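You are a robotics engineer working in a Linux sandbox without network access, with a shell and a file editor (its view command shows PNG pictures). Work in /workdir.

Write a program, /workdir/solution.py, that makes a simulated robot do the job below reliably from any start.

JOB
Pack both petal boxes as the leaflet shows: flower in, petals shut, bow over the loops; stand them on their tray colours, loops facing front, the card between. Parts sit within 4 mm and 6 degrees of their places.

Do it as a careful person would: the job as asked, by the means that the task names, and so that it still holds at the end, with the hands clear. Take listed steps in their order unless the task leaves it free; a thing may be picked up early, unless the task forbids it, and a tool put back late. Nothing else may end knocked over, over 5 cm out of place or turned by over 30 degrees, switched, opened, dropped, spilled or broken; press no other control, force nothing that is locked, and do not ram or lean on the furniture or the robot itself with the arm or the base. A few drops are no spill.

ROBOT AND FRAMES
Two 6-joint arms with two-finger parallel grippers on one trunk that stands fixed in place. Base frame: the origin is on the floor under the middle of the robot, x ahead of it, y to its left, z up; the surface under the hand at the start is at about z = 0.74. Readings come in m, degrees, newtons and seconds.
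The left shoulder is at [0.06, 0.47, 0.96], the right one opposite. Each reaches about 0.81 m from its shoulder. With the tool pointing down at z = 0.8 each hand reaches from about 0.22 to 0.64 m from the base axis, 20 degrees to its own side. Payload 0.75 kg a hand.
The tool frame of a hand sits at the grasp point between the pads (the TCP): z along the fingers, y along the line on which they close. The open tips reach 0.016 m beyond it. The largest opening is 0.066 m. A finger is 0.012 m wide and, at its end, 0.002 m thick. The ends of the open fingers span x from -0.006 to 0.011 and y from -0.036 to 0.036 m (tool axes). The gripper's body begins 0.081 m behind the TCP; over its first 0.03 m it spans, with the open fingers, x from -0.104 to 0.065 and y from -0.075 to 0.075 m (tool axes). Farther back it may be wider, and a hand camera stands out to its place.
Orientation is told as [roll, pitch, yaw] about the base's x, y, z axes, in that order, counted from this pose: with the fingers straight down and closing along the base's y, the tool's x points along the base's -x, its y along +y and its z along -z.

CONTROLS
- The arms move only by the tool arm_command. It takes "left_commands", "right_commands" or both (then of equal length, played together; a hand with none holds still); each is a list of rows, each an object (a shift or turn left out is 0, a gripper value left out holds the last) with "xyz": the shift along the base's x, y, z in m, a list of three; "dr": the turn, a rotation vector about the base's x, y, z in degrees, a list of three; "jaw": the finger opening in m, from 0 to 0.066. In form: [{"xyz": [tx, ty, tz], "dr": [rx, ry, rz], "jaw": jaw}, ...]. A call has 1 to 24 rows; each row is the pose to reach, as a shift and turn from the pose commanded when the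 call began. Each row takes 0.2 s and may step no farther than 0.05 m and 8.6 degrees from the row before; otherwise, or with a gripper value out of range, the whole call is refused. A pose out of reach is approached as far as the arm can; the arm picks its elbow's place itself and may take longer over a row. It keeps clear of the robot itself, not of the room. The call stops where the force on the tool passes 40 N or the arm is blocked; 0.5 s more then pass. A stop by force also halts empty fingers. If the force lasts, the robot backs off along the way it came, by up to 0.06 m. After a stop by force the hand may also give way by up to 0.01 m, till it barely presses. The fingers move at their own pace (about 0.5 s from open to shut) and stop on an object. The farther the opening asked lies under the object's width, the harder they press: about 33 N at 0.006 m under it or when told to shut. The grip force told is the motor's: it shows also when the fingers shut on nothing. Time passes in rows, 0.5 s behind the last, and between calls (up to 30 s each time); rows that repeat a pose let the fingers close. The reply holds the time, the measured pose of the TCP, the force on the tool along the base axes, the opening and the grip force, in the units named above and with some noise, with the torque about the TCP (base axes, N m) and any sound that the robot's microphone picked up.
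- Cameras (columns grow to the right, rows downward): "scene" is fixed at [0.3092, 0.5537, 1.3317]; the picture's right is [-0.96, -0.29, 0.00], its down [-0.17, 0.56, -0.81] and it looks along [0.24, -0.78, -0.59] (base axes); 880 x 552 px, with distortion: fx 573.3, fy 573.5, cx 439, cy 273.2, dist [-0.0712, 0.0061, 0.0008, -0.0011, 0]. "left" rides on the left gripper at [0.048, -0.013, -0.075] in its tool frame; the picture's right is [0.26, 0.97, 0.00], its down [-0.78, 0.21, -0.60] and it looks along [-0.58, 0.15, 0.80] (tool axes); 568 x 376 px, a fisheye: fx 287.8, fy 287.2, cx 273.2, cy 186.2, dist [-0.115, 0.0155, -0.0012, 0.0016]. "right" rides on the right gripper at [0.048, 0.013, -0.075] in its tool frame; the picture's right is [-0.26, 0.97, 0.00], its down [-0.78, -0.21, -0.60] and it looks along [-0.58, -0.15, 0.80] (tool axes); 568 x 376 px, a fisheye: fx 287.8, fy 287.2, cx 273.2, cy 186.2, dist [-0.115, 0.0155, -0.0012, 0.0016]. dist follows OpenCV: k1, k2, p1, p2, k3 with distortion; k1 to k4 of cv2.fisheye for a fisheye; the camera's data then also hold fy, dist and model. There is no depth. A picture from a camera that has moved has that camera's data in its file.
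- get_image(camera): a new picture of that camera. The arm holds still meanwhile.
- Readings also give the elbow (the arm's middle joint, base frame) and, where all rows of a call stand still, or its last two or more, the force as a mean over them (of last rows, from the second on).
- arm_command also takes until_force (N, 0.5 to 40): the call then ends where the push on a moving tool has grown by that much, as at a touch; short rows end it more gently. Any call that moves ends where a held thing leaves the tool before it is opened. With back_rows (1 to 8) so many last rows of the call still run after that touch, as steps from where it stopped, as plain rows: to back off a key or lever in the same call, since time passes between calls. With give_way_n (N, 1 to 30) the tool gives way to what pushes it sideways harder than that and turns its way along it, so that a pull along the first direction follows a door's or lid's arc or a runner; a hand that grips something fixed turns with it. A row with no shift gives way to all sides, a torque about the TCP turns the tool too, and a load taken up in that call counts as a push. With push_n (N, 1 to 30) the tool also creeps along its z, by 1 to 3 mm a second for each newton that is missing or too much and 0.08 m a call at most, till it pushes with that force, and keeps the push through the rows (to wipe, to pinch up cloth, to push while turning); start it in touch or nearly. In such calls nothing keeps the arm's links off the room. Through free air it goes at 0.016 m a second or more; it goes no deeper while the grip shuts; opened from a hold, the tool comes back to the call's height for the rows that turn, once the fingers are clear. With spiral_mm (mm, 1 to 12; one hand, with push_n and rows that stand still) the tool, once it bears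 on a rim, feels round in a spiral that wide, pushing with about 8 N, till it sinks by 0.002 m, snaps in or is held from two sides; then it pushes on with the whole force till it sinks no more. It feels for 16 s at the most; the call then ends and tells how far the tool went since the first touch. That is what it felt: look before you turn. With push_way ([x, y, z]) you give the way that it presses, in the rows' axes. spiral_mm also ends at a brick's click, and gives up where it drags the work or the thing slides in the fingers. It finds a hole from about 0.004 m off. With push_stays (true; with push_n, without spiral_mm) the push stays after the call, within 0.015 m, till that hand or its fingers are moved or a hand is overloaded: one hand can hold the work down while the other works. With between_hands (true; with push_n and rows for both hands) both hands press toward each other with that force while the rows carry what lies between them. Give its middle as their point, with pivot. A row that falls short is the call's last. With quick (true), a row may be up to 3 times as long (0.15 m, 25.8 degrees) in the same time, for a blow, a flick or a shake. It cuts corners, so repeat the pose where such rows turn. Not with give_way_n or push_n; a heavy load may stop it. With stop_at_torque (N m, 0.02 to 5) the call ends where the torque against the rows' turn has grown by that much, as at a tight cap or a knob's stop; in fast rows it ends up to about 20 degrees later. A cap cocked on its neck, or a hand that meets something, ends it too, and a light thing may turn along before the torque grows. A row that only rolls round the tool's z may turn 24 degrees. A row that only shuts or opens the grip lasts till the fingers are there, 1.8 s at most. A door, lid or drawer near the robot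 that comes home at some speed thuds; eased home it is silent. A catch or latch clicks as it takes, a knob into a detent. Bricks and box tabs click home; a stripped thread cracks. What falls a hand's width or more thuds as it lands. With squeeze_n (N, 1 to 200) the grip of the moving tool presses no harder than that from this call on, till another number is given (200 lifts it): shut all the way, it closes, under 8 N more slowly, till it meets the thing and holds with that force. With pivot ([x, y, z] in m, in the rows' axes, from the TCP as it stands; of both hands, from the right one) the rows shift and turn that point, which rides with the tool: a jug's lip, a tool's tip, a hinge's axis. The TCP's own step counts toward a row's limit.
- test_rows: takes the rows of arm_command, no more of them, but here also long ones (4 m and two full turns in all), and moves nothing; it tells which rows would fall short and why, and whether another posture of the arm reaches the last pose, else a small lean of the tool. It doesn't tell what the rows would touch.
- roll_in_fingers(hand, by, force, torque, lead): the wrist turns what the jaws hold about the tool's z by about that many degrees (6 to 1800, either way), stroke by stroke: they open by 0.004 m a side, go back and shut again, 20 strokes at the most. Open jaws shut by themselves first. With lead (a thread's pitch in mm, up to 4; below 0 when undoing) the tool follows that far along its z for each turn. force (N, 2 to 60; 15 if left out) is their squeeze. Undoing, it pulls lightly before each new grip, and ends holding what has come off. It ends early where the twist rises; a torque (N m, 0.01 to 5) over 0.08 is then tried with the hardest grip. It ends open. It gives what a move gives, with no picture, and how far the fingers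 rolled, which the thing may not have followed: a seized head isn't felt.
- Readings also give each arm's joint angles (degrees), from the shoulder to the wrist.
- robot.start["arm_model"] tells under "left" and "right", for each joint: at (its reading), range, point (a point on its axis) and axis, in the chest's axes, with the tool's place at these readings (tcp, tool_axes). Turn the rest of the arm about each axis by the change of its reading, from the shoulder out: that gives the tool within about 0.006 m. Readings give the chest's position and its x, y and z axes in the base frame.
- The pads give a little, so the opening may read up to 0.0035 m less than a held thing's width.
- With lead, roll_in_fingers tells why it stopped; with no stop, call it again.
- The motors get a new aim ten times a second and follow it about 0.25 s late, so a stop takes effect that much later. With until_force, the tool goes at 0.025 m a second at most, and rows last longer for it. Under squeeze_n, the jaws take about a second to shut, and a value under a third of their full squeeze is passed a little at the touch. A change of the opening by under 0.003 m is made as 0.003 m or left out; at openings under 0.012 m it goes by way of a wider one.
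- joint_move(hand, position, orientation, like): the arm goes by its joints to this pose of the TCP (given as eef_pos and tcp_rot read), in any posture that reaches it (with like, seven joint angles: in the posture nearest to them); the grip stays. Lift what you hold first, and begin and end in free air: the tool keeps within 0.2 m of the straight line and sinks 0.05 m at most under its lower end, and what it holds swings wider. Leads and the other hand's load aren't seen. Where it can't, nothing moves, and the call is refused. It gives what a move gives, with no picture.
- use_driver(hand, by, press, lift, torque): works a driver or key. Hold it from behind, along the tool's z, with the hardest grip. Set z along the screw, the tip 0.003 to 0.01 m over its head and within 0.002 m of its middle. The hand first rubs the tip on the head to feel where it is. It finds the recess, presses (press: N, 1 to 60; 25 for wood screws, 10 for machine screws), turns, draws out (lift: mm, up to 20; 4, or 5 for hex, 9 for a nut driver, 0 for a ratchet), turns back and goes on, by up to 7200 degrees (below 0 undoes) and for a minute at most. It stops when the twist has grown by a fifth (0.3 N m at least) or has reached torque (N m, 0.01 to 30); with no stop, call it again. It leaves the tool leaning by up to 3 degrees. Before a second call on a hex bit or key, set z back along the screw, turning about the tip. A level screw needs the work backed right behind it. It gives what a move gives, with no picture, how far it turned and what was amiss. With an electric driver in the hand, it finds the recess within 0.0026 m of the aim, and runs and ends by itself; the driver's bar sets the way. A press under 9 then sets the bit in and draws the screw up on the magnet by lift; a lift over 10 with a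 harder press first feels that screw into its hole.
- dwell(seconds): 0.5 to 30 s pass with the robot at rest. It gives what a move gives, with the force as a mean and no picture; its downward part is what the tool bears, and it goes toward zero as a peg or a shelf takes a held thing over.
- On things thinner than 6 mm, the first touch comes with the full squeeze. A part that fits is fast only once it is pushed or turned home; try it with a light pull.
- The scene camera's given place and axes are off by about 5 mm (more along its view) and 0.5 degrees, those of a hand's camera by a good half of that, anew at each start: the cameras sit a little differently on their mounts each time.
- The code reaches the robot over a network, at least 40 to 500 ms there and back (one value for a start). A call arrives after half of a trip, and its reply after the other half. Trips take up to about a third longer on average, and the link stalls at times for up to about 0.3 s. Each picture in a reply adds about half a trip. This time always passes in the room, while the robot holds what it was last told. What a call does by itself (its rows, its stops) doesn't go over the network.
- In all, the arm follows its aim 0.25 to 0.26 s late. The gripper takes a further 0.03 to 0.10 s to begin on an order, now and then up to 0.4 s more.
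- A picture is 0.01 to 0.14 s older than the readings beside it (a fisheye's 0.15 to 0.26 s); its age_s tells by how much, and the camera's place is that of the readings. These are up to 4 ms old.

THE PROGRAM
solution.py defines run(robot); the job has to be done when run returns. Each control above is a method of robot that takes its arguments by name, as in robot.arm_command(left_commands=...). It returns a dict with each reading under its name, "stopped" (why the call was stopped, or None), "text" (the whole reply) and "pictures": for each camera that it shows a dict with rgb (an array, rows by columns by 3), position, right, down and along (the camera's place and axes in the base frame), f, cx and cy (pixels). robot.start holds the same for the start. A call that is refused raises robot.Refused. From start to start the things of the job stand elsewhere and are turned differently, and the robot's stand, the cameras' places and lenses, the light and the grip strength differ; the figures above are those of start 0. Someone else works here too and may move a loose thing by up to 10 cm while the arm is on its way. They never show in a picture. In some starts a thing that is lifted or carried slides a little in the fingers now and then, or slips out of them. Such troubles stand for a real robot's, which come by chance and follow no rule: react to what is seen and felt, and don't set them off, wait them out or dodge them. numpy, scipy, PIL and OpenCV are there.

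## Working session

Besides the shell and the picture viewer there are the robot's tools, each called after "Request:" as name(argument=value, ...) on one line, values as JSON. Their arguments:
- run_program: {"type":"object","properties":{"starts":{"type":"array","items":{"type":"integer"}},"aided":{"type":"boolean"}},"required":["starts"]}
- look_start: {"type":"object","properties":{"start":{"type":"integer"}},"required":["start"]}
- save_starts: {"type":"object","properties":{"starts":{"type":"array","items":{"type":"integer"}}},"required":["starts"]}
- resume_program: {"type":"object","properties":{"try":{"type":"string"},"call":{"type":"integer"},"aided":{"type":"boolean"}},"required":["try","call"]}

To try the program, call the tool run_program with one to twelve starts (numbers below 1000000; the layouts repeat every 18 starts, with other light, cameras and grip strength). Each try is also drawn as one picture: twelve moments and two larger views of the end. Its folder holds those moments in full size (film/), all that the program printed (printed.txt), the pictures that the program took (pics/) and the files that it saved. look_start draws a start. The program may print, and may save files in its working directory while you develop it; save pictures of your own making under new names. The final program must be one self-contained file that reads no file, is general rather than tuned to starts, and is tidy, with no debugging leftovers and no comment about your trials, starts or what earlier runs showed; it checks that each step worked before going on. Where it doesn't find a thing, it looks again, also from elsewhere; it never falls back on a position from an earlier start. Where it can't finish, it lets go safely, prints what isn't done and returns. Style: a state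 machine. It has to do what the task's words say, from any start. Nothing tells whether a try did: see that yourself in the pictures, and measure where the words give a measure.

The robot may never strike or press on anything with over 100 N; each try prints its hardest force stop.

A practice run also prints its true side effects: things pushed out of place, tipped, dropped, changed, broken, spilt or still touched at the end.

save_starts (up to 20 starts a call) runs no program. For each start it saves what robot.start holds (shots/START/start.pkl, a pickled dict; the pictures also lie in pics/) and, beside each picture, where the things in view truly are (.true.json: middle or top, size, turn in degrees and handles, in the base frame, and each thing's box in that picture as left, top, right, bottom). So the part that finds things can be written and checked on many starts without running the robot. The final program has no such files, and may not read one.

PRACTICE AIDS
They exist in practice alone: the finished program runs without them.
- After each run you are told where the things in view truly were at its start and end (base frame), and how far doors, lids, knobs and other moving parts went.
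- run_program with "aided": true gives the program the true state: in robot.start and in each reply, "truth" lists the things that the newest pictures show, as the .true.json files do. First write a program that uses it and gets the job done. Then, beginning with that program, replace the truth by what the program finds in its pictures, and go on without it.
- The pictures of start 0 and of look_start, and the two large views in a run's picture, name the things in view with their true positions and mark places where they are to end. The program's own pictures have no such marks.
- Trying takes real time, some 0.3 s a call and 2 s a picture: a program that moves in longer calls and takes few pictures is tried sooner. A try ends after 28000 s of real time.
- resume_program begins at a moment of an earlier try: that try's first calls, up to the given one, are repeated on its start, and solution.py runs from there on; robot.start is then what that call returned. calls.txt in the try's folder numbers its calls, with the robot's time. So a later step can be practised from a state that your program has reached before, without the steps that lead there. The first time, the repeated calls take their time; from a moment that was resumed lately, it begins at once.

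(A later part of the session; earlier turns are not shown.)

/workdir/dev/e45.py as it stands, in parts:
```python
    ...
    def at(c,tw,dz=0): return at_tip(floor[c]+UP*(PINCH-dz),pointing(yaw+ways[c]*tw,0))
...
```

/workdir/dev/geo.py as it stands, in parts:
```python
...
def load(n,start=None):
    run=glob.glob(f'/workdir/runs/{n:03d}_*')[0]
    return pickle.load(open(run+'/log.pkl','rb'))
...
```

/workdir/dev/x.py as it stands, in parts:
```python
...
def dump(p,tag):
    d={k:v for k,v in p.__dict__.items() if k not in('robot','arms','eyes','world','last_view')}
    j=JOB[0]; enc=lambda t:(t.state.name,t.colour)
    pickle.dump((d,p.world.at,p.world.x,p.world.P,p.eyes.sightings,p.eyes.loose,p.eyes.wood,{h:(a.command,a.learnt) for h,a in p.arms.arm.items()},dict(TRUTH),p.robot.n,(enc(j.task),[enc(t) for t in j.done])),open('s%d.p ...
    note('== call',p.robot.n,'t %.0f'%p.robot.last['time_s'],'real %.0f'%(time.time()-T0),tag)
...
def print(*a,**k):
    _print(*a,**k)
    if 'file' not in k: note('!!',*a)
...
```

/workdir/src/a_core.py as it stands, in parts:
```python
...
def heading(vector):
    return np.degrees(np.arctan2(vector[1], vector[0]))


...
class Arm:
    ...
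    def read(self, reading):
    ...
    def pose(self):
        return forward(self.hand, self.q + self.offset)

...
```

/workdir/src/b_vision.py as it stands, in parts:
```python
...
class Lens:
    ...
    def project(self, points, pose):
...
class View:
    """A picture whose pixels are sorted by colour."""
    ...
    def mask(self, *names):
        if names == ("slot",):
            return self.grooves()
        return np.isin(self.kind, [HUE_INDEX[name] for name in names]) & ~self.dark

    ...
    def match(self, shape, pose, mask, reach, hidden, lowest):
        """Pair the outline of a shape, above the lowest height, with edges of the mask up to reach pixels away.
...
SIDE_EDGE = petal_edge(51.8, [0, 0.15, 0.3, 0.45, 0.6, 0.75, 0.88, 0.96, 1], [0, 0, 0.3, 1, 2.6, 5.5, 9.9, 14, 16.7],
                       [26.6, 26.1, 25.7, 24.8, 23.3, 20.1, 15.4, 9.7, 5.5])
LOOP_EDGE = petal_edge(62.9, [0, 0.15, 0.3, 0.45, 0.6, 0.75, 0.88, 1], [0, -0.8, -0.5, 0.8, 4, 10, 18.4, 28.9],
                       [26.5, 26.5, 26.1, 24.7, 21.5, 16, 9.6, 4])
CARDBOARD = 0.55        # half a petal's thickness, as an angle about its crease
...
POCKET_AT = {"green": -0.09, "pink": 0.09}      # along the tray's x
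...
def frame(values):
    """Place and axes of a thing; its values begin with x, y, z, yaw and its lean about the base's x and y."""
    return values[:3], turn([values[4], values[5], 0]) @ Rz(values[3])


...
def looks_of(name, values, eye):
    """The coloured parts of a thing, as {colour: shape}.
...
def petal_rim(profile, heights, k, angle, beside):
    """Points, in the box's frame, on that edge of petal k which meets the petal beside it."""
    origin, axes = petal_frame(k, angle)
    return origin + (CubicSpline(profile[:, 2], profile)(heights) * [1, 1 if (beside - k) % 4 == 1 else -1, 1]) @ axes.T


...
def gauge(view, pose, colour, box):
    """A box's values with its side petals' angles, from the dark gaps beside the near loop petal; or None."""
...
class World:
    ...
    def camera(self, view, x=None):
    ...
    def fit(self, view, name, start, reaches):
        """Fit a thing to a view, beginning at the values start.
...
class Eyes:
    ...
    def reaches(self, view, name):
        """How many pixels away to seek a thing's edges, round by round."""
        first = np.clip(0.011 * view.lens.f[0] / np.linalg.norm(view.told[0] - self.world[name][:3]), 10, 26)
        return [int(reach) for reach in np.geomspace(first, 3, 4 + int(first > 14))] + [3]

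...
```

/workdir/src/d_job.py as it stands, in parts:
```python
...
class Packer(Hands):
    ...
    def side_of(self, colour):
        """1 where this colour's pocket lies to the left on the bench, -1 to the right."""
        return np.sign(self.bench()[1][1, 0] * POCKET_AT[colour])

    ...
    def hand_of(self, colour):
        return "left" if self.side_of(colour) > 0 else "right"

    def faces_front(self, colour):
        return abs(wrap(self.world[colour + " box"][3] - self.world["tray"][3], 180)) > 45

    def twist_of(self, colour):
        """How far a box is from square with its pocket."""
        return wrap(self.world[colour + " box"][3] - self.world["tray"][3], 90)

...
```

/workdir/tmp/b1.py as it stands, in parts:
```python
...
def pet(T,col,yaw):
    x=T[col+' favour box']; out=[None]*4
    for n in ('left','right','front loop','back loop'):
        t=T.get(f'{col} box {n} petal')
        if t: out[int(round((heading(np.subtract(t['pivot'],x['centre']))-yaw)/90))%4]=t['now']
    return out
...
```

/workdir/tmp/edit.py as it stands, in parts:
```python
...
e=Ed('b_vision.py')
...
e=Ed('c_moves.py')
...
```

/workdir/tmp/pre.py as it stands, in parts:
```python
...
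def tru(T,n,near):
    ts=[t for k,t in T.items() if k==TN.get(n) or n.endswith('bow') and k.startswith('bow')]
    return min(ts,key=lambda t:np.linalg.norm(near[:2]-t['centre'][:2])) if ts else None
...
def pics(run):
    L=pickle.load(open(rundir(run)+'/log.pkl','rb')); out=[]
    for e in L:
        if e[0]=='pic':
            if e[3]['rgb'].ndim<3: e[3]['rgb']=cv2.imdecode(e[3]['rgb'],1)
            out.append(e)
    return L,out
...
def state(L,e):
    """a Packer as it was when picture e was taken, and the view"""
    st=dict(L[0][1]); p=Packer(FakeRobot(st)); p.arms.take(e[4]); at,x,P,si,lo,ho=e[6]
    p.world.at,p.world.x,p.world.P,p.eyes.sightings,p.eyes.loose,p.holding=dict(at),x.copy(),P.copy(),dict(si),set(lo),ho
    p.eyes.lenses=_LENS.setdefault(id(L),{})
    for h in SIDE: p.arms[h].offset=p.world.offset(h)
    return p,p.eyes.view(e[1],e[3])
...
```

View /workdir/tmp/s.png

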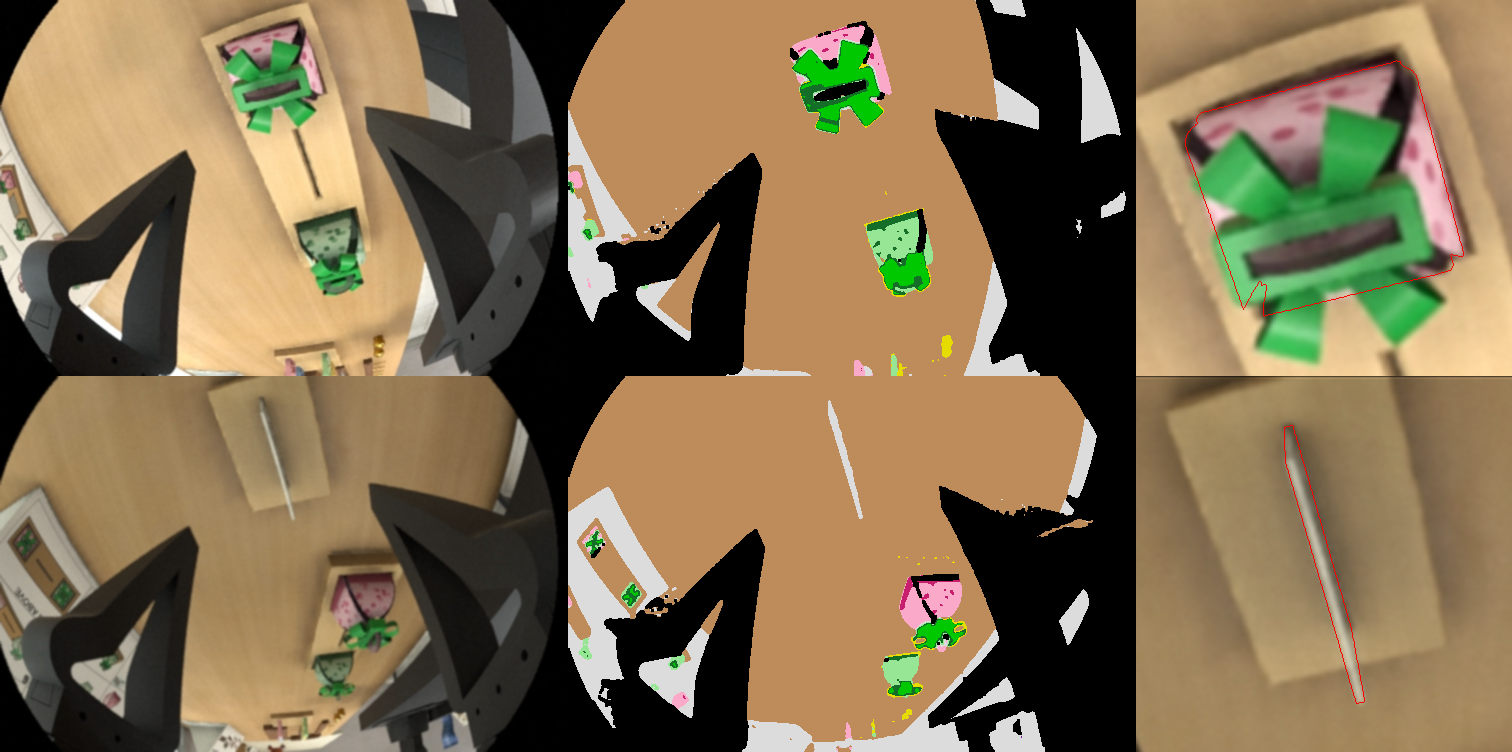

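```bash
cd /workdir; cat > tmp/t1.py <<'E'
exec(open('/workdir/tmp/pre.py').read())
L,P=pics('43:109'); e=[e for e in P if e[2].startswith('c832 ')][0]; p,v=state(L,e); n='card'
f=p.world.fit(v,n,p.world[n],p.eyes.reaches(v,n)); val=f.x[p.world.at[n]]; pose=p.world.camera(v,f.x)
sh=looks_of(n,val,pose[0])['grey']
idx,edge,nn,ins,tot=v.match(sh,pose,v.mask('grey'),3,v.dark,0)
r=((v.lens.project(sh[1][idx],pose)-edge)*nn).sum(1)
print(ins,tot,len(idx)); 
loc=(sh[1][idx]-val[:3])@frame(val)[1]*1e3
for l,rr in zip(loc,r): print(np.round(l,0),round(rr,1),end=' | ')
print(); print(tru(e[5],n,val))
E
python3 tmp/t1.py
```

```text
61 61 54
[ 0. -1. 12.] 1.9 | [35.  0. 12.] 3.5 | [ 0.  1. 50.] 0.3 | [-35.  -0.  50.] -0.1 | [-35.  -1.  16.] 1.4 | [35.  1. 23.] 0.6 | [-35.  -1.  23.] 2.0 | [35.  1. 23.] 0.6 | [35.  1. 31.] -0.3 | [-35.  -1.  31.] 1.8 | [35.  1. 31.] -0.3 | [35.  1. 39.] 0.0 | [-35.  -1.  39.] 0.8 | [35.  1. 39.] 0.0 | [35.  1. 46.] 0.4 | [-35.   1.  46.] -0.3 | [-35.  -1.  46.] 0.2 | [35.  1. 46.] 0.4 | [-32.  -1.  12.] 2.7 | [-24.  -1.  12.] 2.6 | [-17.  -1.  12.] 2.0 | [-10.  -1.  12.] 2.3 | [-3. -1. 12.] 1.6 | [ 3. -1. 12.] 2.6 | [11. -1. 12.] 1.9 | [18. -1. 12.] 1.5 | [24. -1. 12.] 2.2 | [32. -1. 12.] 2.5 | [35. -0. 12.] 3.3 | [35.  0. 12.] 3.3 | [35.  0. 12.] 3.2 | [35.  1. 12.] 3.2 | [35.  1. 12.] 3.1 | [35.  1. 12.] 3.1 | [32.  1. 50.] 0.1 | [24.  1. 50.] 0.1 | [18.  1. 50.] 0.3 | [10.  1. 50.] 0.2 | [ 3.  1. 50.] 0.2 | [-11.   1.  50.] 0.1 | [-17.   1.  50.] 0.3 | [-24.   1.  50.] 0.4 | [-32.   1.  50.] 0.3 | [-35.   1.  50.] 0.7 | [-35.   1.  50.] 0.7 | [-35.   1.  50.] 0.6 | [-35.   0.  50.] -0.1 | [-35.   0.  50.] -0.0 | [-35.  -0.  50.] -0.2 | [-35.  -0.  50.] -0.2 | [-35.  -1.  50.] 0.2 | [-35.  -1.  50.] 0.1 | [-35.  -1.  50.] 0.0 | [-31.  -1.  50.]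 -0.1 | 
{'name': 'greeting card', 'centre': [0.415, -0.261, 0.773], 'size': [0.07, 0.001, 0.05], 'yaw': -78.0, 'tilt': 0, 'foot_top_z': [0.748, 0.798]}
```

```bash
cd /workdir; grep -h -A5 '^push' runs/046_*/notes.txt | head -24 | cut -c1-200; cat runs/*/notes.txt | grep -E '^!!' | sed 's/[0-9]\+ mm/N mm/' | cut -c1-90 | sort | uniq -c | sort -rn | head -30
```

```text
push 0.003 way 1 t677 
    pinch l 330.4 90.8 22.2 r0.6 F1 r 332.4 -91.8 21.4 r0.2 F-0 
    heavy l 331.4 90.0 21.7 r6.6 F0 r 332.8 -91.4 21.1 r-6.2 F1    g -0.0 -0.0 -0.0 -0.0 y-174 z6 | p -0.0 -0.0 -0.0 -0.0 y175 z6 | T 333 1 -90 
    eased l 331.5 89.8 21.7 r6.3 F1 r 332.4 -91.6 21.2 r-5.8 F0 
    open  g -0.0 4.9 -0.0 5.3 y-176 z6 | p -0.0 3.9 -0.0 5.9 y176 z6 | T 333 1 -90 G [5.  4.8] [5.2 4.3] [0. 0.] [-2.  1.]
  G c411 t688 g [5.4 5.7] true [-0.0, 5.7, -0.0, 5.7] yaw -176.0 4.0 tray [0.333, 0.001] -90.0 hand [335.6  89.8 783.7] card 0
--
push 0.003 way 1 t688 
    pinch l 332.2 90.3 21.8 r4.2 F2 r 331.9 -93.1 20.0 r-3.6 F2 
    heavy l 332.1 89.4 21.7 r7.1 F0 r 332.5 -91.6 20.0 r-6.9 F0    g -0.0 -0.0 -0.0 -0.0 y-174 z6 | p -0.0 -0.0 -0.0 -0.0 y175 z6 | T 333 1 -90 
    eased l 331.9 89.4 21.8 r6.4 F1 r 332.4 -91.7 20.2 r-6.4 F-1 
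    open  g -0.0 5.7 -0.0 5.7 y-176 z6 | p -0.0 5.1 -0.0 5.0 y176 z6 | T 333 1 -90 G [5.4 5.7] [4.5 5.2] [-1. -1.] [-2.  1.]
  G c420 t700 g [7.5 4. ] true [-0.0, 7.3, -0.0, 4.2] yaw 176.0 -4.1 tray [0.333, 0.001] -90.0 hand [337.   88.4 783.6] card 0
--
push 0.003 way -1 t700 
    pinch l 332.1 89.6 22.9 r3.6 F2 r 335.0 -92.3 22.1 r-3.8 F2 
    heavy l 333.3 89.1 22.6 r-7.0 F5 r 335.5 -91.6 22.0 r6.5 F4    g -0.0 -0.0 -0.0 -0.0 y174 z6 | p -0.0 -0.0 -0.0 -0.0 y-174 z6 | T 333 1 -90 
    eased l 333.4 88.9 22.6 r-6.6 F4 r 335.7 -91.6 22.0 r6.3 F5 
    open  g -0.0 7.3 -0.0 4.2 y176 z6 | p -0.0 4.4 -0.0 5.5 y-176 z6 | T 333 1 -90 G [7.5 4. ] [3.9 5.4] [ 0. -2.] [-2.  1.]
  G c429 t711 g [6.4 4.4] true [-0.0, 6.0, -0.0, 4.6] yaw 176.0 -4.4 tray [0.334, 0.001] -90.0 hand [337.9  88.1 782.8] card 0
--
push 0.003 way -1 t711 
    pinch l 333.1 88.8 20.9 r-4.2 F3 r 333.2 -91.5 20.9 r3.8 F2 
    heavy l 334.1 88.7 20.8 r-6.8 F4 r 334.4 -92.3 20.9 r6.7 F1    g -0.0 -0.0 -0.0 -0.0 y175 z6 | p -0.0 -0.0 -0.0 -0.0 y-174 z6 | T 334 1 -90 
     14 !! SET_OUT: the green box does not show in the fingers
      5 !! SHUT: the petals do not stay shut
      5 !! CARD: the card is not where it was
      2 !! SURVEY: not found: first bow
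      2 !! CHECK: the card had leant over
      1 !! CLEAR: the pink box is not where it was
      1 !! CLEAR: the pink box has slipped out of the fingers
      1 !! CLEAR: the grip on the pink box is N mm wide
      1 !! CLEAR: the grip on the green box is N mm wide
      1 !! BOW: the first bow is not where it was
      1 !! BOW: the bow does not sit on the pink box
      1 !! BOW: a move was stopped: stopped in row 9 (right hand): the held thing left the tool; t
```

```bash
cd /workdir; cat dev/e43.py | tail -28; for r in 044 045 046 047; do echo == $r; grep -h -E '^(push|sq|way|    open|[a-z]+ [0-9])' runs/${r}_*/notes.txt | grep -v '^  G' | paste - - | sed 's/  */ /g; s/-0\.0 //g' | cut -c1-170; done
```

```text
    for c in POCKET_AT:
        a=petals_as(c,p.world[c+' box'][3]); b=TRUTH[c+' favour box']; o.append('%s %s y%d z%d'%(c[0],' '.join('?' if v is None else '%.1f'%v for v in a),b['yaw'],b['centre'][2]*1e3-740))
    t=TRUTH['wooden favour tray']; return ' | '.join(o)+' | T %d %d %d'%(t['centre'][0]*1e3,t['centre'][1]*1e3,t['yaw'])
def hs(p): return ' '.join('%s %.1f %.1f r%.1f w%.1f'%(h[0],*(p.arms[h].pose[0][:2]*1e3),heading(-p.arms[h].pose[1][:,0]),p.arms[h].width*1e3) for h in SIDE)
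def main(p):
    undump(p,'/workdir/runs/043_start111/s388.pkl')
    ways={c:p.side_of(c) for c in POCKET_AT}; H=list(SIDE); rng=np.random.default_rng(1)
    p.both_over(); p.pinch(*POCKET_AT)
    floor={c:p.world[c+' box'][:3].copy() for c in ways}; yaw=wrap(p.world['tray'][3]+90,180); D={c:np.zeros(3) for c in ways}
    def at(c,tw): return at_tip(floor[c]+UP*PINCH+D[c],pointing(yaw+ways[c]*tw,0))
    def go(tws,**o): p.together({p.hand_of(c):[at(c,tw) for tw in tws] for c in ways},**o)
    first=True; way=1
    for w,sq,tw,back,ease in [(1,12,8.5,0,1.5),(1,20,9,0,1.5),(1,20,10,3,1.5),(-1,12,9.5,0,1.5),(-1,20,9,0,1.5),(-1,20,10,3,1.5),(-1,20,10,3,0)]:
        for k in range(3):
            if not first:
                D={c:np.r_[rng.uniform(-.0008,.0008,2),0] for c in ways}
                go([4,4,4]); p.arms.jaws(H,0,squeeze_n=6)
            first=False; a=hs(p); pre=[4]
            if w!=way: way=w; ways={c:-v for c,v in ways.items()}; pre=[0,4]
            go(pre+[7,tw,tw],free=False,squeeze_n=sq); b=hs(p); sb=st(p)
            if back: p.roll(ways,-back)
            c_=hs(p)
            if ease: p.arms.jaws(H,0,2,squeeze_n=ease)
            p.arms.jaws(H,OPEN,2); s1=st(p)
            for c in ways: p.expect(c+' box',(floor[c],Rz(yaw+4*ways[c])),[0.001]*3+[1]*4,[0,5,0,5])
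            g=[p.side_petals(c) for c in ways]
            note('sq',sq,'tw',tw,'back',back,'ease',ease,'way',w,np.round([D[c][:2]*1e3 for c in D],1).ravel(),'t%.0f'%p.robot.last['time_s'],'\n    pinch',a,'\n    heavy',b,'  ',sb,'\n    eased',c_,'\n    open ',s1,'G',*np.round(g,1))
    go([4,4]); p.eyes.view('scene'); note(verdict())
== 044
sq 6 tw 10 ease 0 dy 0.0 t675 	 open g 5.9 3.9 y-176 z6 | p 4.9 5.5 y177 z6 | T 331 1 -90
sq 6 tw 10 ease 0 dy 0.6 t683 	 open g 6.2 3.7 y-176 z6 | p 4.7 5.8 y177 z6 | T 330 2 -90
sq 6 tw 10 ease 0 dy -0.6 t689 	 open g 5.1 4.6 y-176 z6 | p 4.7 5.1 y176 z6 | T 331 2 -90
sq 6 tw 10 ease 1.5 dy 0.0 t697 	 open g 4.9 4.8 y-176 z6 | p 4.3 6.5 y177 z6 | T 330 1 -90
sq 6 tw 10 ease 1.5 dy 0.6 t705 	 open g 6.1 3.9 y-176 z6 | p 4.1 5.7 y176 z6 | T 330 2 -90
sq 6 tw 10 ease 1.5 dy -0.6 t713 	 open g 5.3 4.5 y-176 z6 | p 4.8 5.0 y176 z6 | T 330 2 -90
sq 6 tw 13 ease 1.5 dy 0.0 t721 	 open g 5.4 4.3 y-176 z6 | p 4.4 5.5 y176 z6 | T 330 2 -90
sq 6 tw 13 ease 1.5 dy 0.6 t730 	 open g 5.6 4.2 y-176 z6 | p 3.5 6.6 y177 z6 | T 330 1 -90
sq 6 tw 13 ease 1.5 dy -0.6 t738 	 open g 5.8 4.1 y-176 z6 | p 3.8 6.1 y176 z6 | T 329 2 -90
sq 12 tw 10 ease 1.5 dy 0.0 t746 	 open g 6.1 5.7 y-176 z6 | p 5.2 5.3 y177 z6 | T 329 2 -89
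sq 12 tw 10 ease 1.5 dy 0.6 t755 	 open g 5.5 5.2 y-175 z6 | p 4.7 5.0 y177 z6 | T 330 1 -89
sq 12 tw 10 ease 1.5 dy -0.6 t762 	 open g 4.9 4.8 y-175 z6 | p 5.4 5.1 y177 z6 | T 330 2 -89
sq 12 tw 13 ease 1.5 dy 0.0 t770 	 open g 6.8 4.0 y-175 z6 | p 3.4 6.5 y177 z6 | T 330 1 -89
sq 12 tw 13 ease 1.5 dy 0.6 t779 	 open g 6.1 3.8 y-175 z6 | p 4.3 6.1 y177 z6 | T 330 2 -89
sq 12 tw 13 ease 1.5 dy -0.6 t787 	 open g 5.3 4.5 y-175 z6 | p 4.4 5.4 y177 z6 | T 329 2 -89
sq 3 tw 13 ease 1.5 dy 0.0 t796 	 open g 5.7 4.1 y-175 z6 | p 4.7 5.2 y177 z6 | T 329 2 -89
sq 3 tw 13 ease 1.5 dy 0.6 t806 	 open g 6.7 4.2 y-175 z6 | p 4.3 5.7 y177 z6 | T 330 2 -89
sq 3 tw 13 ease 1.5 dy -0.6 t814 	 open g 5.6 4.2 y-175 z6 | p 4.4 5.4 y177 z6 | T 329 1 -89
== 045
sq 12 tw 8.5 back 0 ease 1.5 way 1 [0. 0. 0. 0.] t677 	 open g 4.9 4.8 y-176 z6 | p 5.7 5.6 y177 z6 | T 333 2 -90 G [4.7 4.8] [4.9 6. ]
sq 12 tw 8.5 back 0 ease 1.5 way 1 [ 0. 0.7 -0.6 0.7] t686 	 open g 7.6 7.2 y-177 z6 | p 5.5 4.9 y176 z6 | T 332 3 -90 G [7.5 7.2] [4.9 5.2]
sq 12 tw 8.5 back 0 ease 1.5 way 1 [-0.3 -0.1 0.5 -0.1] t695 	 open g 5.4 5.2 y-176 z6 | p 5.7 4.1 y176 z6 | T 333 2 -90 G [5.2 5. ] [5.1 4.4]
sq 20 tw 9 back 0 ease 1.5 way 1 [ 0.1 -0.8 0.4 0.1] t704 	 open g 5.4 4.8 y-176 z6 | p 5.0 4.7 y176 z6 | T 333 2 -89 G [5.2 4.8] [4.3 5. ]
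sq 20 tw 9 back 0 ease 1.5 way 1 [-0.3 0.5 -0.3 -0.1] t712 	 open g 4.5 5.2 y-175 z6 | p 6.2 5.8 y178 z6 | T 332 2 -89 G [4.4 5.2] [5.6 5.9]
sq 20 tw 9 back 0 ease 1.5 way 1 [-0.6 -0.2 -0.5 -0.4] t721 	 open g 3.9 6.1 y-175 z6 | p 5.4 5.0 y177 z6 | T 332 2 -89 G [4.1 6.2] [4.8 5.2]
sq 20 tw 10 back 3 ease 1.5 way 1 [ 0.4 -0.4 -0. 0.8] t731 	 open g 4.8 4.9 y-175 z6 | p 4.8 4.9 y177 z6 | T 333 2 -89 G [4.6 4.8] [4.1 5.2]
sq 20 tw 10 back 3 ease 1.5 way 1 [ 0.7 0.4 0.1 -0.4] t742 	 open g 4.8 4.9 y-175 z6 | p 5.5 4.2 y177 z6 | T 332 2 -89 G [4.6 4.9] [4.8 4.6]
sq 20 tw 10 back 3 ease 1.5 way 1 [-0.5 0.8 0. -0.6] t752 	 open g 4.6 5.6 y-175 z6 | p 5.4 4.4 y177 z6 | T 332 2 -89 G [4.4 5.5] [4.8 4.7]
sq 12 tw 9.5 back 0 ease 1.5 way -1 [0.2 0.4 0.2 0.7] t762 	 open g 5.0 5.0 y177 z6 | p 5.7 4.7 y-175 z6 | T 332 3 -89 G [5.3 5.2] [5.5 4.5]
sq 12 tw 9.5 back 0 ease 1.5 way -1 [-0.7 0. -0.1 -0.7] t771 	 open g 6.1 6.7 y177 z6 | p 7.2 6.7 y-176 z6 | T 331 3 -89 G [6.4 7. ] [6.7 6.6]
sq 12 tw 9.5 back 0 ease 1.5 way -1 [ 0.2 0.6 0.1 -0.4] t780 	 open g 4.1 6.2 y177 z6 | p 5.8 4.8 y-175 z6 | T 330 1 -89 G [4.2 6.5] [5.6 4.5]
sq 20 tw 9 back 0 ease 1.5 way -1 [0.5 0. 0. 0.4] t789 	 open g 4.3 5.7 y177 z6 | p 7.4 6.9 y-175 z6 | T 329 3 -89 G [4.5 6.2] [7. 6.7]
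sq 20 tw 9 back 0 ease 1.5 way -1 [-0.6 0.5 0.3 0.5] t798 	 open g 6.6 7.4 y177 z6 | p 5.9 3.9 y-176 z6 | T 329 3 -90 G [6.8 7.9] [5.5 3.8]
sq 20 tw 9 back 0 ease 1.5 way -1 [-0.5 0.5 -0.5 -0.7] t806 	 open g 6.0 7.0 y176 z6 | p 7.2 5.3 y-177 z6 | T 328 2 -90 G [6.2 7.5] [6.7 5.3]
sq 20 tw 10 back 3 ease 1.5 way -1 [ 0.6 0.6 0.6 -0. ] t817 	 open g 3.7 6.3 y176 z6 | p 6.9 5.3 y-177 z6 | T 327 2 -91 G [4.1 6.7] [inf inf]
sq 20 tw 10 back 3 ease 1.5 way -1 [-0.4 -0.8 0.2 0.4] t827 	 open g 5.2 4.6 y176 z6 | p 6.2 6.1 y-177 z6 | T 327 2 -90 G [5.4 4.4] [5.9 6.7]
sq 20 tw 10 back 3 ease 1.5 way -1 [ 0.5 -0.3 -0.5 0.2] t837 	 open g 6.1 4.4 y176 z6 | p 6.0 6.3 y-177 z6 | T 327 2 -90 G [6.3 4.4] [5.8 6.8]
sq 20 tw 10 back 3 ease 0 way -1 [ 0.5 0.7 -0.6 -0. ] t846 	 open g 5.5 5.9 y176 z6 | p 6.5 5.8 y-177 z6 | T 327 2 -90 G [5.8 6.1] [6.5 6.3]
sq 20 tw 10 back 3 ease 0 way -1 [ 0.6 -0.1 0.1 -0.8] t854 	 open g 4.2 6.0 y175 z6 | p 5.6 5.5 y-177 z6 | T 325 2 -91 G [4.5 7.3] [inf inf]
sq 20 tw 10 back 3 ease 0 way -1 [0.3 0.7 0.5 0.6] t863 	 open g 4.3 6.0 y176 z6 | p 4.4 5.4 y-177 z6 | T 324 2 -91 G [4.8 7.2] [inf inf]
== 046
push 0.003 way 1 t677 	 open g 4.9 5.3 y-176 z6 | p 3.9 5.9 y176 z6 | T 333 1 -90 G [5. 4.8] [5.2 4.3] [0. 0.] [-2. 1.]
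push 0.003 way 1 t688 	 open g 5.7 5.7 y-176 z6 | p 5.1 5.0 y176 z6 | T 333 1 -90 G [5.4 5.7] [4.5 5.2] [-1. -1.] [-2. 1.]
push 0.003 way -1 t700 	 open g 7.3 4.2 y176 z6 | p 4.4 5.5 y-176 z6 | T 333 1 -90 G [7.5 4. ] [3.9 5.4] [ 0. -2.] [-2. 1.]
push 0.003 way -1 t711 	 open g 6.0 4.6 y176 z6 | p 4.6 5.3 y-176 z6 | T 334 1 -90 G [6.4 4.4] [4. 5.2] [ 0. -2.] [-2. 1.]
push 0.003 way 1 t722 	 open g 5.5 5.5 y-176 z6 | p 5.9 5.6 y177 z6 | T 335 1 -90 G [5.3 5.5] [5.4 5.7] [ 0. -2.] [-2. 1.]
push 0.003 way 1 t734 	 open g 6.1 5.8 y-176 z6 | p 4.9 5.4 y176 z6 | T 335 1 -90 G [6. 5.8] [4.4 5.6] [ 0. -2.] [-2. 1.]
push 0.006 way -1 t746 	 open g 7.7 3.7 y176 z6 | p 3.0 6.9 y-176 z6 | T 335 1 -90 G [8. 3.8] [2.3 6.7] [ 0. -3.] [-3. 2.]
push 0.006 way -1 t757 	 open g 7.4 3.4 y176 z6 | p 2.4 7.6 y-176 z6 | T 336 1 -90 G [7.7 3. ] [1.8 7.5] [ 0. -2.] [-2. 1.]
push 0.006 way 1 t769 	 open g 8.5 2.4 y-176 z6 | p 4.0 6.3 y176 z6 | T 336 1 -90 G [8.3 2.2] [3.4 5.9] [ 0. -3.] [-3. 2.]
push 0.006 way 1 t780 	 open g 5.7 5.0 y-176 z6 | p 3.1 7.3 y176 z6 | T 336 1 -90 G [5.5 4.8] [2.6 7.1] [ 0. -3.] [-2. 3.]
push 0 way -1 t791 	 open g 6.2 3.8 y176 z6 | p 4.7 5.2 y-176 z6 | T 336 1 -90 G [6.3 3.5] [4.2 4.9] [ 0. -4.] [-2. 2.]
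push 0 way 1 t802 	 open g 5.7 5.9 y-176 z6 | p 6.1 6.5 y177 z6 | T 336 1 -90 G [5.6 6. ] [5.5 6.3] [ 0. -3.] [-2. 2.]
push 0 way 1 t813 	 open g 4.1 5.7 y-176 z6 | p 4.7 5.0 y176 z6 | T 336 1 -90 G [4. 5.7] [4. 5.1] [ 0. -3.] [-2. 2.]
== 047
push 0.0005 way 1 t678 	 open g 4.5 5.3 y-175 z6 | p 5.1 5.0 y177 z6 | T 332 2 -89 G [5.2 4.4] [4.2 5.3] [ 0. -1.] [-1. 1.]
push 0.0005 way 1 t689 	 open g 6.0 3.8 y-175 z6 | p 5.0 6.4 y177 z6 | T 331 1 -89 G [5.7 3.8] [4.5 6.2] [0. 0.] [-1. 1.]
push 0.0005 way 1 t699 	 open g 5.5 5.2 y-175 z6 | p 4.0 6.2 y177 z6 | T 332 1 -89 G [5.4 5.1] [3.4 6. ] [ 0. -1.] [-2. 2.]
push 0.0005 way -1 t711 	 open g 5.4 5.9 y177 z6 | p 4.8 5.1 y-175 z6 | T 332 1 -89 G [5.5 6. ] [4.2 4.8] [ 0. -1.] [-2. 2.]
push 0.0005 way -1 t722 	 open g 5.4 4.4 y177 z6 | p 5.9 4.0 y-175 z6 | T 332 1 -89 G [5.7 4.1] [5.6 4.4] [ 0. -1.] [-2. 2.]
push 0.0005 way 1 t733 	 open g 5.8 5.6 y-176 z6 | p 5.4 4.4 y177 z6 | T 332 1 -89 G [5.6 5.6] [4.8 4.8] [ 0. -1.] [-2. 2.]
push 0.0005 way 1 t744 	 open g 5.1 4.7 y-175 z6 | p 4.0 5.9 y177 z6 | T 332 1 -89 G [4.9 4.7] [3.4 5.8] [ 0. -2.] [-2. 2.]
push 0.0005 way 1 t755 	 open g 6.0 5.5 y-175 z6 | p 5.4 6.5 y177 z6 | T 332 0 -89 G [5.9 5.5] [4.8 6.4] [-1. -2.] [-2. 3.]
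push 0.0005 way 1 t767 	 open g 5.2 4.6 y-175 z6 | p 5.4 5.0 y177 z6 | T 331 0 -89 G [4.9 4.6] [4.8 5.4] [ 0. -1.] [-2. 3.]
push 0.0005 way -1 t779 	 open g 4.9 4.8 y177 z6 | p 5.1 4.9 y-175 z6 | T 331 0 -89 G [5.2 4.8] [4.7 4.6] [ 0. -2.] [-3. 2.]
push 0.0005 way -1 t790 	 open g 5.0 4.7 y177 z6 | p 6.2 5.9 y-175 z6 | T 332 0 -89 G [5.2 4.6] [6.1 5.7] [-1. -2.] [-2. 3.]
push 0.0005 way 1 t802 	 open g 4.9 4.8 y-175 z6 | p 4.1 5.6 y177 z6 | T 332 -1 -89 G [4.7 4.6] [3.6 5.8] [ 0. -2.] [-1. 3.]
push 0.0005 way 1 t813 	 open g 5.1 4.6 y-175 z6 | p 5.0 5.7 y177 z6 | T 332 -1 -89 G [5. 4.5] [4.4 5.8] [ 0. -3.] [-1. 5.]
```

```bash
cd /workdir; cat > tmp/g1.py <<'E'
exec(open('/workdir/tmp/pre.py').read())
def petals_as(T,col,yaw):
    x=T[col+' favour box']; out=[None]*4
    for n in ('left','right','front loop','back loop'):
        t=T.get(f'{col} box {n} petal')
        if t: out[int(round((heading(np.subtract(t['pivot'],x['centre']))-yaw)/90))%4]=t['now']
    return out
D=[]
for run in ('43:108','43:109','43:110','43:111','45:111','46:111','47:111'):
    try: L,P=pics(run)
    except Exception as ex: print(run,ex); continue
    G=[e for e in P if 'side_petals' in e[2]]
    if len(G)>40: G=G[:24]+G[-16:]
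    for e in G:
        p,v=state(L,e); col=[c for c in POCKET_AT if p.hand_of(c)==e[1]][0]; box=p.world[col+' box']; pose=p.world.camera(v)
        tr=petals_as(e[5],col,box[3])
        if None in tr: continue
        pic=dict(e[3]); pic['rgb']=cv2.imencode('.png',pic['rgb'])[1]
        D.append(dict(run=run,tag=e[2],col=col,box=box,pose=pose,true=np.array(tr),pic=pic,wood=v.wood,hand=e[1],front=p.faces_front(col),way=np.sign(p.twist_of(col))*p.side_of(col)))
    print(run,len(G),len(D))
pickle.dump(D,open('tmp/G.pkl','wb'))
E
time python3 tmp/g1.py
cat > tmp/g2.py <<'E'
exec(open('/workdir/tmp/pre.py').read())
D=pickle.load(open('/workdir/tmp/G.pkl','rb')); LN={}
def vw(d):
    pic=dict(d['pic']); pic['rgb']=cv2.imdecode(pic['rgb'],1); k=(d['run'][-3:],d['hand'])
    if k not in LN: LN[k]=Lens(pic)
    return View(d['hand'],pic,LN[k],None,d['wood'])
def stats(fn,V):
    R={}
    for d,v in zip(D,V):
        b=fn(v,d['pose'],d['col'],d['box'].copy()); R.setdefault((d['run'][-3:],d['col'][0],int(d['front']),int(d['way'])),[]).append(np.full(2,np.nan) if b is None else b[[7,9]]-d['true'][[1,3]])
    for k,e in sorted(R.items()):
        e=np.array(e); print(k,len(e),'nan',np.isnan(e[:,0]).sum(),'mean',np.nanmean(e,0),'sd',np.nanstd(e,0),'min',np.nanmin(e,0),'max',np.nanmax(e,0))
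if __name__=='__main__':
    V=[vw(d) for d in D]; stats(gauge,V)
E
time python3 tmp/g2.py
```

```text
43:108 30 30
43:109 40 70
43:110 40 110
43:111 36 146
45:111 40 186
46:111 26 212
47:111 26 238
('108', 'g', 0, -1) 1 nan 0 mean [0.24 0.05] sd [0. 0.] min [0.24 0.05] max [0.24 0.05]
('108', 'g', 0, 1) 14 nan 0 mean [-1.27 -0.15] sd [3.08 0.76] min [-9.09 -1.57] max [0.5  0.79]
('108', 'p', 0, -1) 1 nan 0 mean [ 0.08 -0.29] sd [0. 0.] min [ 0.08 -0.29] max [ 0.08 -0.29]
('108', 'p', 0, 1) 14 nan 0 mean [-0.16 -0.16] sd [0.19 0.13] min [-0.3  -0.33] max [0.3  0.15]
('109', 'g', 0, -1) 9 nan 0 mean [-0.61  0.84] sd [0.1  0.11] min [-0.79  0.65] max [-0.45  1.04]
('109', 'g', 0, 1) 10 nan 0 mean [ 0.4 -1. ] sd [0.85 2.51] min [-0.24 -7.55] max [2.44 0.53]
('109', 'g', 1, 1) 1 nan 0 mean [0.31 0.21] sd [0. 0.] min [0.31 0.21] max [0.31 0.21]
('109', 'p', 0, -1) 9 nan 0 mean [-0.41 -0.13] sd [0.17 0.13] min [-0.73 -0.25] max [-0.22  0.23]
('109', 'p', 0, 1) 10 nan 0 mean [-0.2  -0.19] sd [0.17 0.16] min [-0.41 -0.43] max [0.25 0.12]
('109', 'p', 1, 1) 1 nan 0 mean [-0.32 -0.15] sd [0. 0.] min [-0.32 -0.15] max [-0.32 -0.15]
('110', 'g', 0, -1) 3 nan 0 mean [0.06 0.03] sd [0.38 0.22] min [-0.47 -0.28] max [0.43 0.25]
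('110', 'g', 0, 1) 17 nan 0 mean [-0.7  0.2] sd [2.04 1.75] min [-6.47 -2.84] max [0.8  5.05]
('110', 'p', 0, -1) 3 nan 0 mean [0.14 0.15] sd [0.1  0.11] min [ 0.05 -0.01] max [0.29 0.24]
('110', 'p', 0, 1) 17 nan 0 mean [0.03 0.23] sd [0.2  0.13] min [-0.4   0.02] max [0.48 0.43]
('111', 'g', 0, 1) 10 nan 0 mean [-1.27  0.19] sd [2.51 0.19] min [-7.59  0.  ] max [0.07 0.69]
('111', 'g', 1, -1) 23 nan 0 mean [0.2  0.16] sd [0.2  0.42] min [-0.35 -0.36] max [0.53 1.31]
('111', 'g', 1, 1) 31 nan 0 mean [-0.54 -0.05] sd [1.63 0.1 ] min [-6.83 -0.25] max [0.76 0.23]
('111', 'p', 0, 1) 10 nan 0 mean [-0.38 -0.5 ] sd [0.26 0.07] min [-0.81 -0.58] max [ 0.12 -0.37]
('111', 'p', 1, -1) 23 nan 4 mean [-0.33 -0.08] sd [0.3  0.32] min [-0.66 -0.51] max [0.68 0.71]
('111', 'p', 1, 1) 31 nan 0 mean [-0.53  0.04] sd [0.22 0.33] min [-0.82 -0.69] max [0.34 0.44]
real	0m17.562s
user	0m17.053s
sys	0m0.612s

real	0m30.621s
user	0m28.841s
sys	0m1.936s
```

```bash
cd /workdir; cat > tmp/g3.py <<'E'
exec(open('/workdir/tmp/g2.py').read().split("if __name__")[0])
def show(d,Z=3):
    v=vw(d); pose=d['pose']; b=gauge(v,pose,d['col'],d['box'].copy()); ok=b is not None
    if not ok: b=d['box']
    p,R=frame(b); near=0 if (pose[0]-b[:3])@R[:,0]>0 else 2
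    c=v.lens.project(p+R@[0.028*(1-near),0,0.03],pose); W,H=250,170
    M=np.array([[Z*.667,0,250-Z*.667*c[0]],[0,Z*.667,170-Z*.667*c[1]]]); im=cv2.warpAffine(bgr(v),M,(500,340),flags=cv2.INTER_CUBIC)
    def dots(X,col):
        for u in v.lens.project(p+X@R.T,pose): cv2.circle(im,tuple(np.round((M[:,:2]@u+M[:,2])*8).astype(int)),6,col,-1,cv2.LINE_AA,3)
    for k in (1,3):
        dots(petal_rim(LOOP_EDGE,np.linspace(0.018,0.048,8),near,0,k),(255,0,0))
        dots(petal_rim(SIDE_EDGE,np.linspace(0.023,0.041,6),k,d['true'][k]-CARDBOARD,near),(0,0,255))
    cv2.putText(im,'%s %s %s true %s got %s'%(d['run'],d['col'],d['tag'][:5],d['true'],np.round(b[[7,9]],1) if ok else None),(3,14),0,0.45,(0,0,0),1)
    return im
def pick(run,col,front,way,i=0): return [d for d in D if d['run'][-3:]==run and d['col'][0]==col and d['front']==front and d['way']==way][i]
if __name__=='__main__':
    ims=[show(d) for d in (pick('109','g',0,-1),pick('111','p',1,1,8),pick('111','p',1,-1,9),pick('111','g',1,1,8),pick('110','p',0,1),pick('111','p',1,-1,8))]
    cv2.imwrite('tmp/s.png',np.vstack([np.hstack(ims[:3]),np.hstack(ims[3:])]))
E
python3 tmp/g3.py
```

```text
(no output)
```

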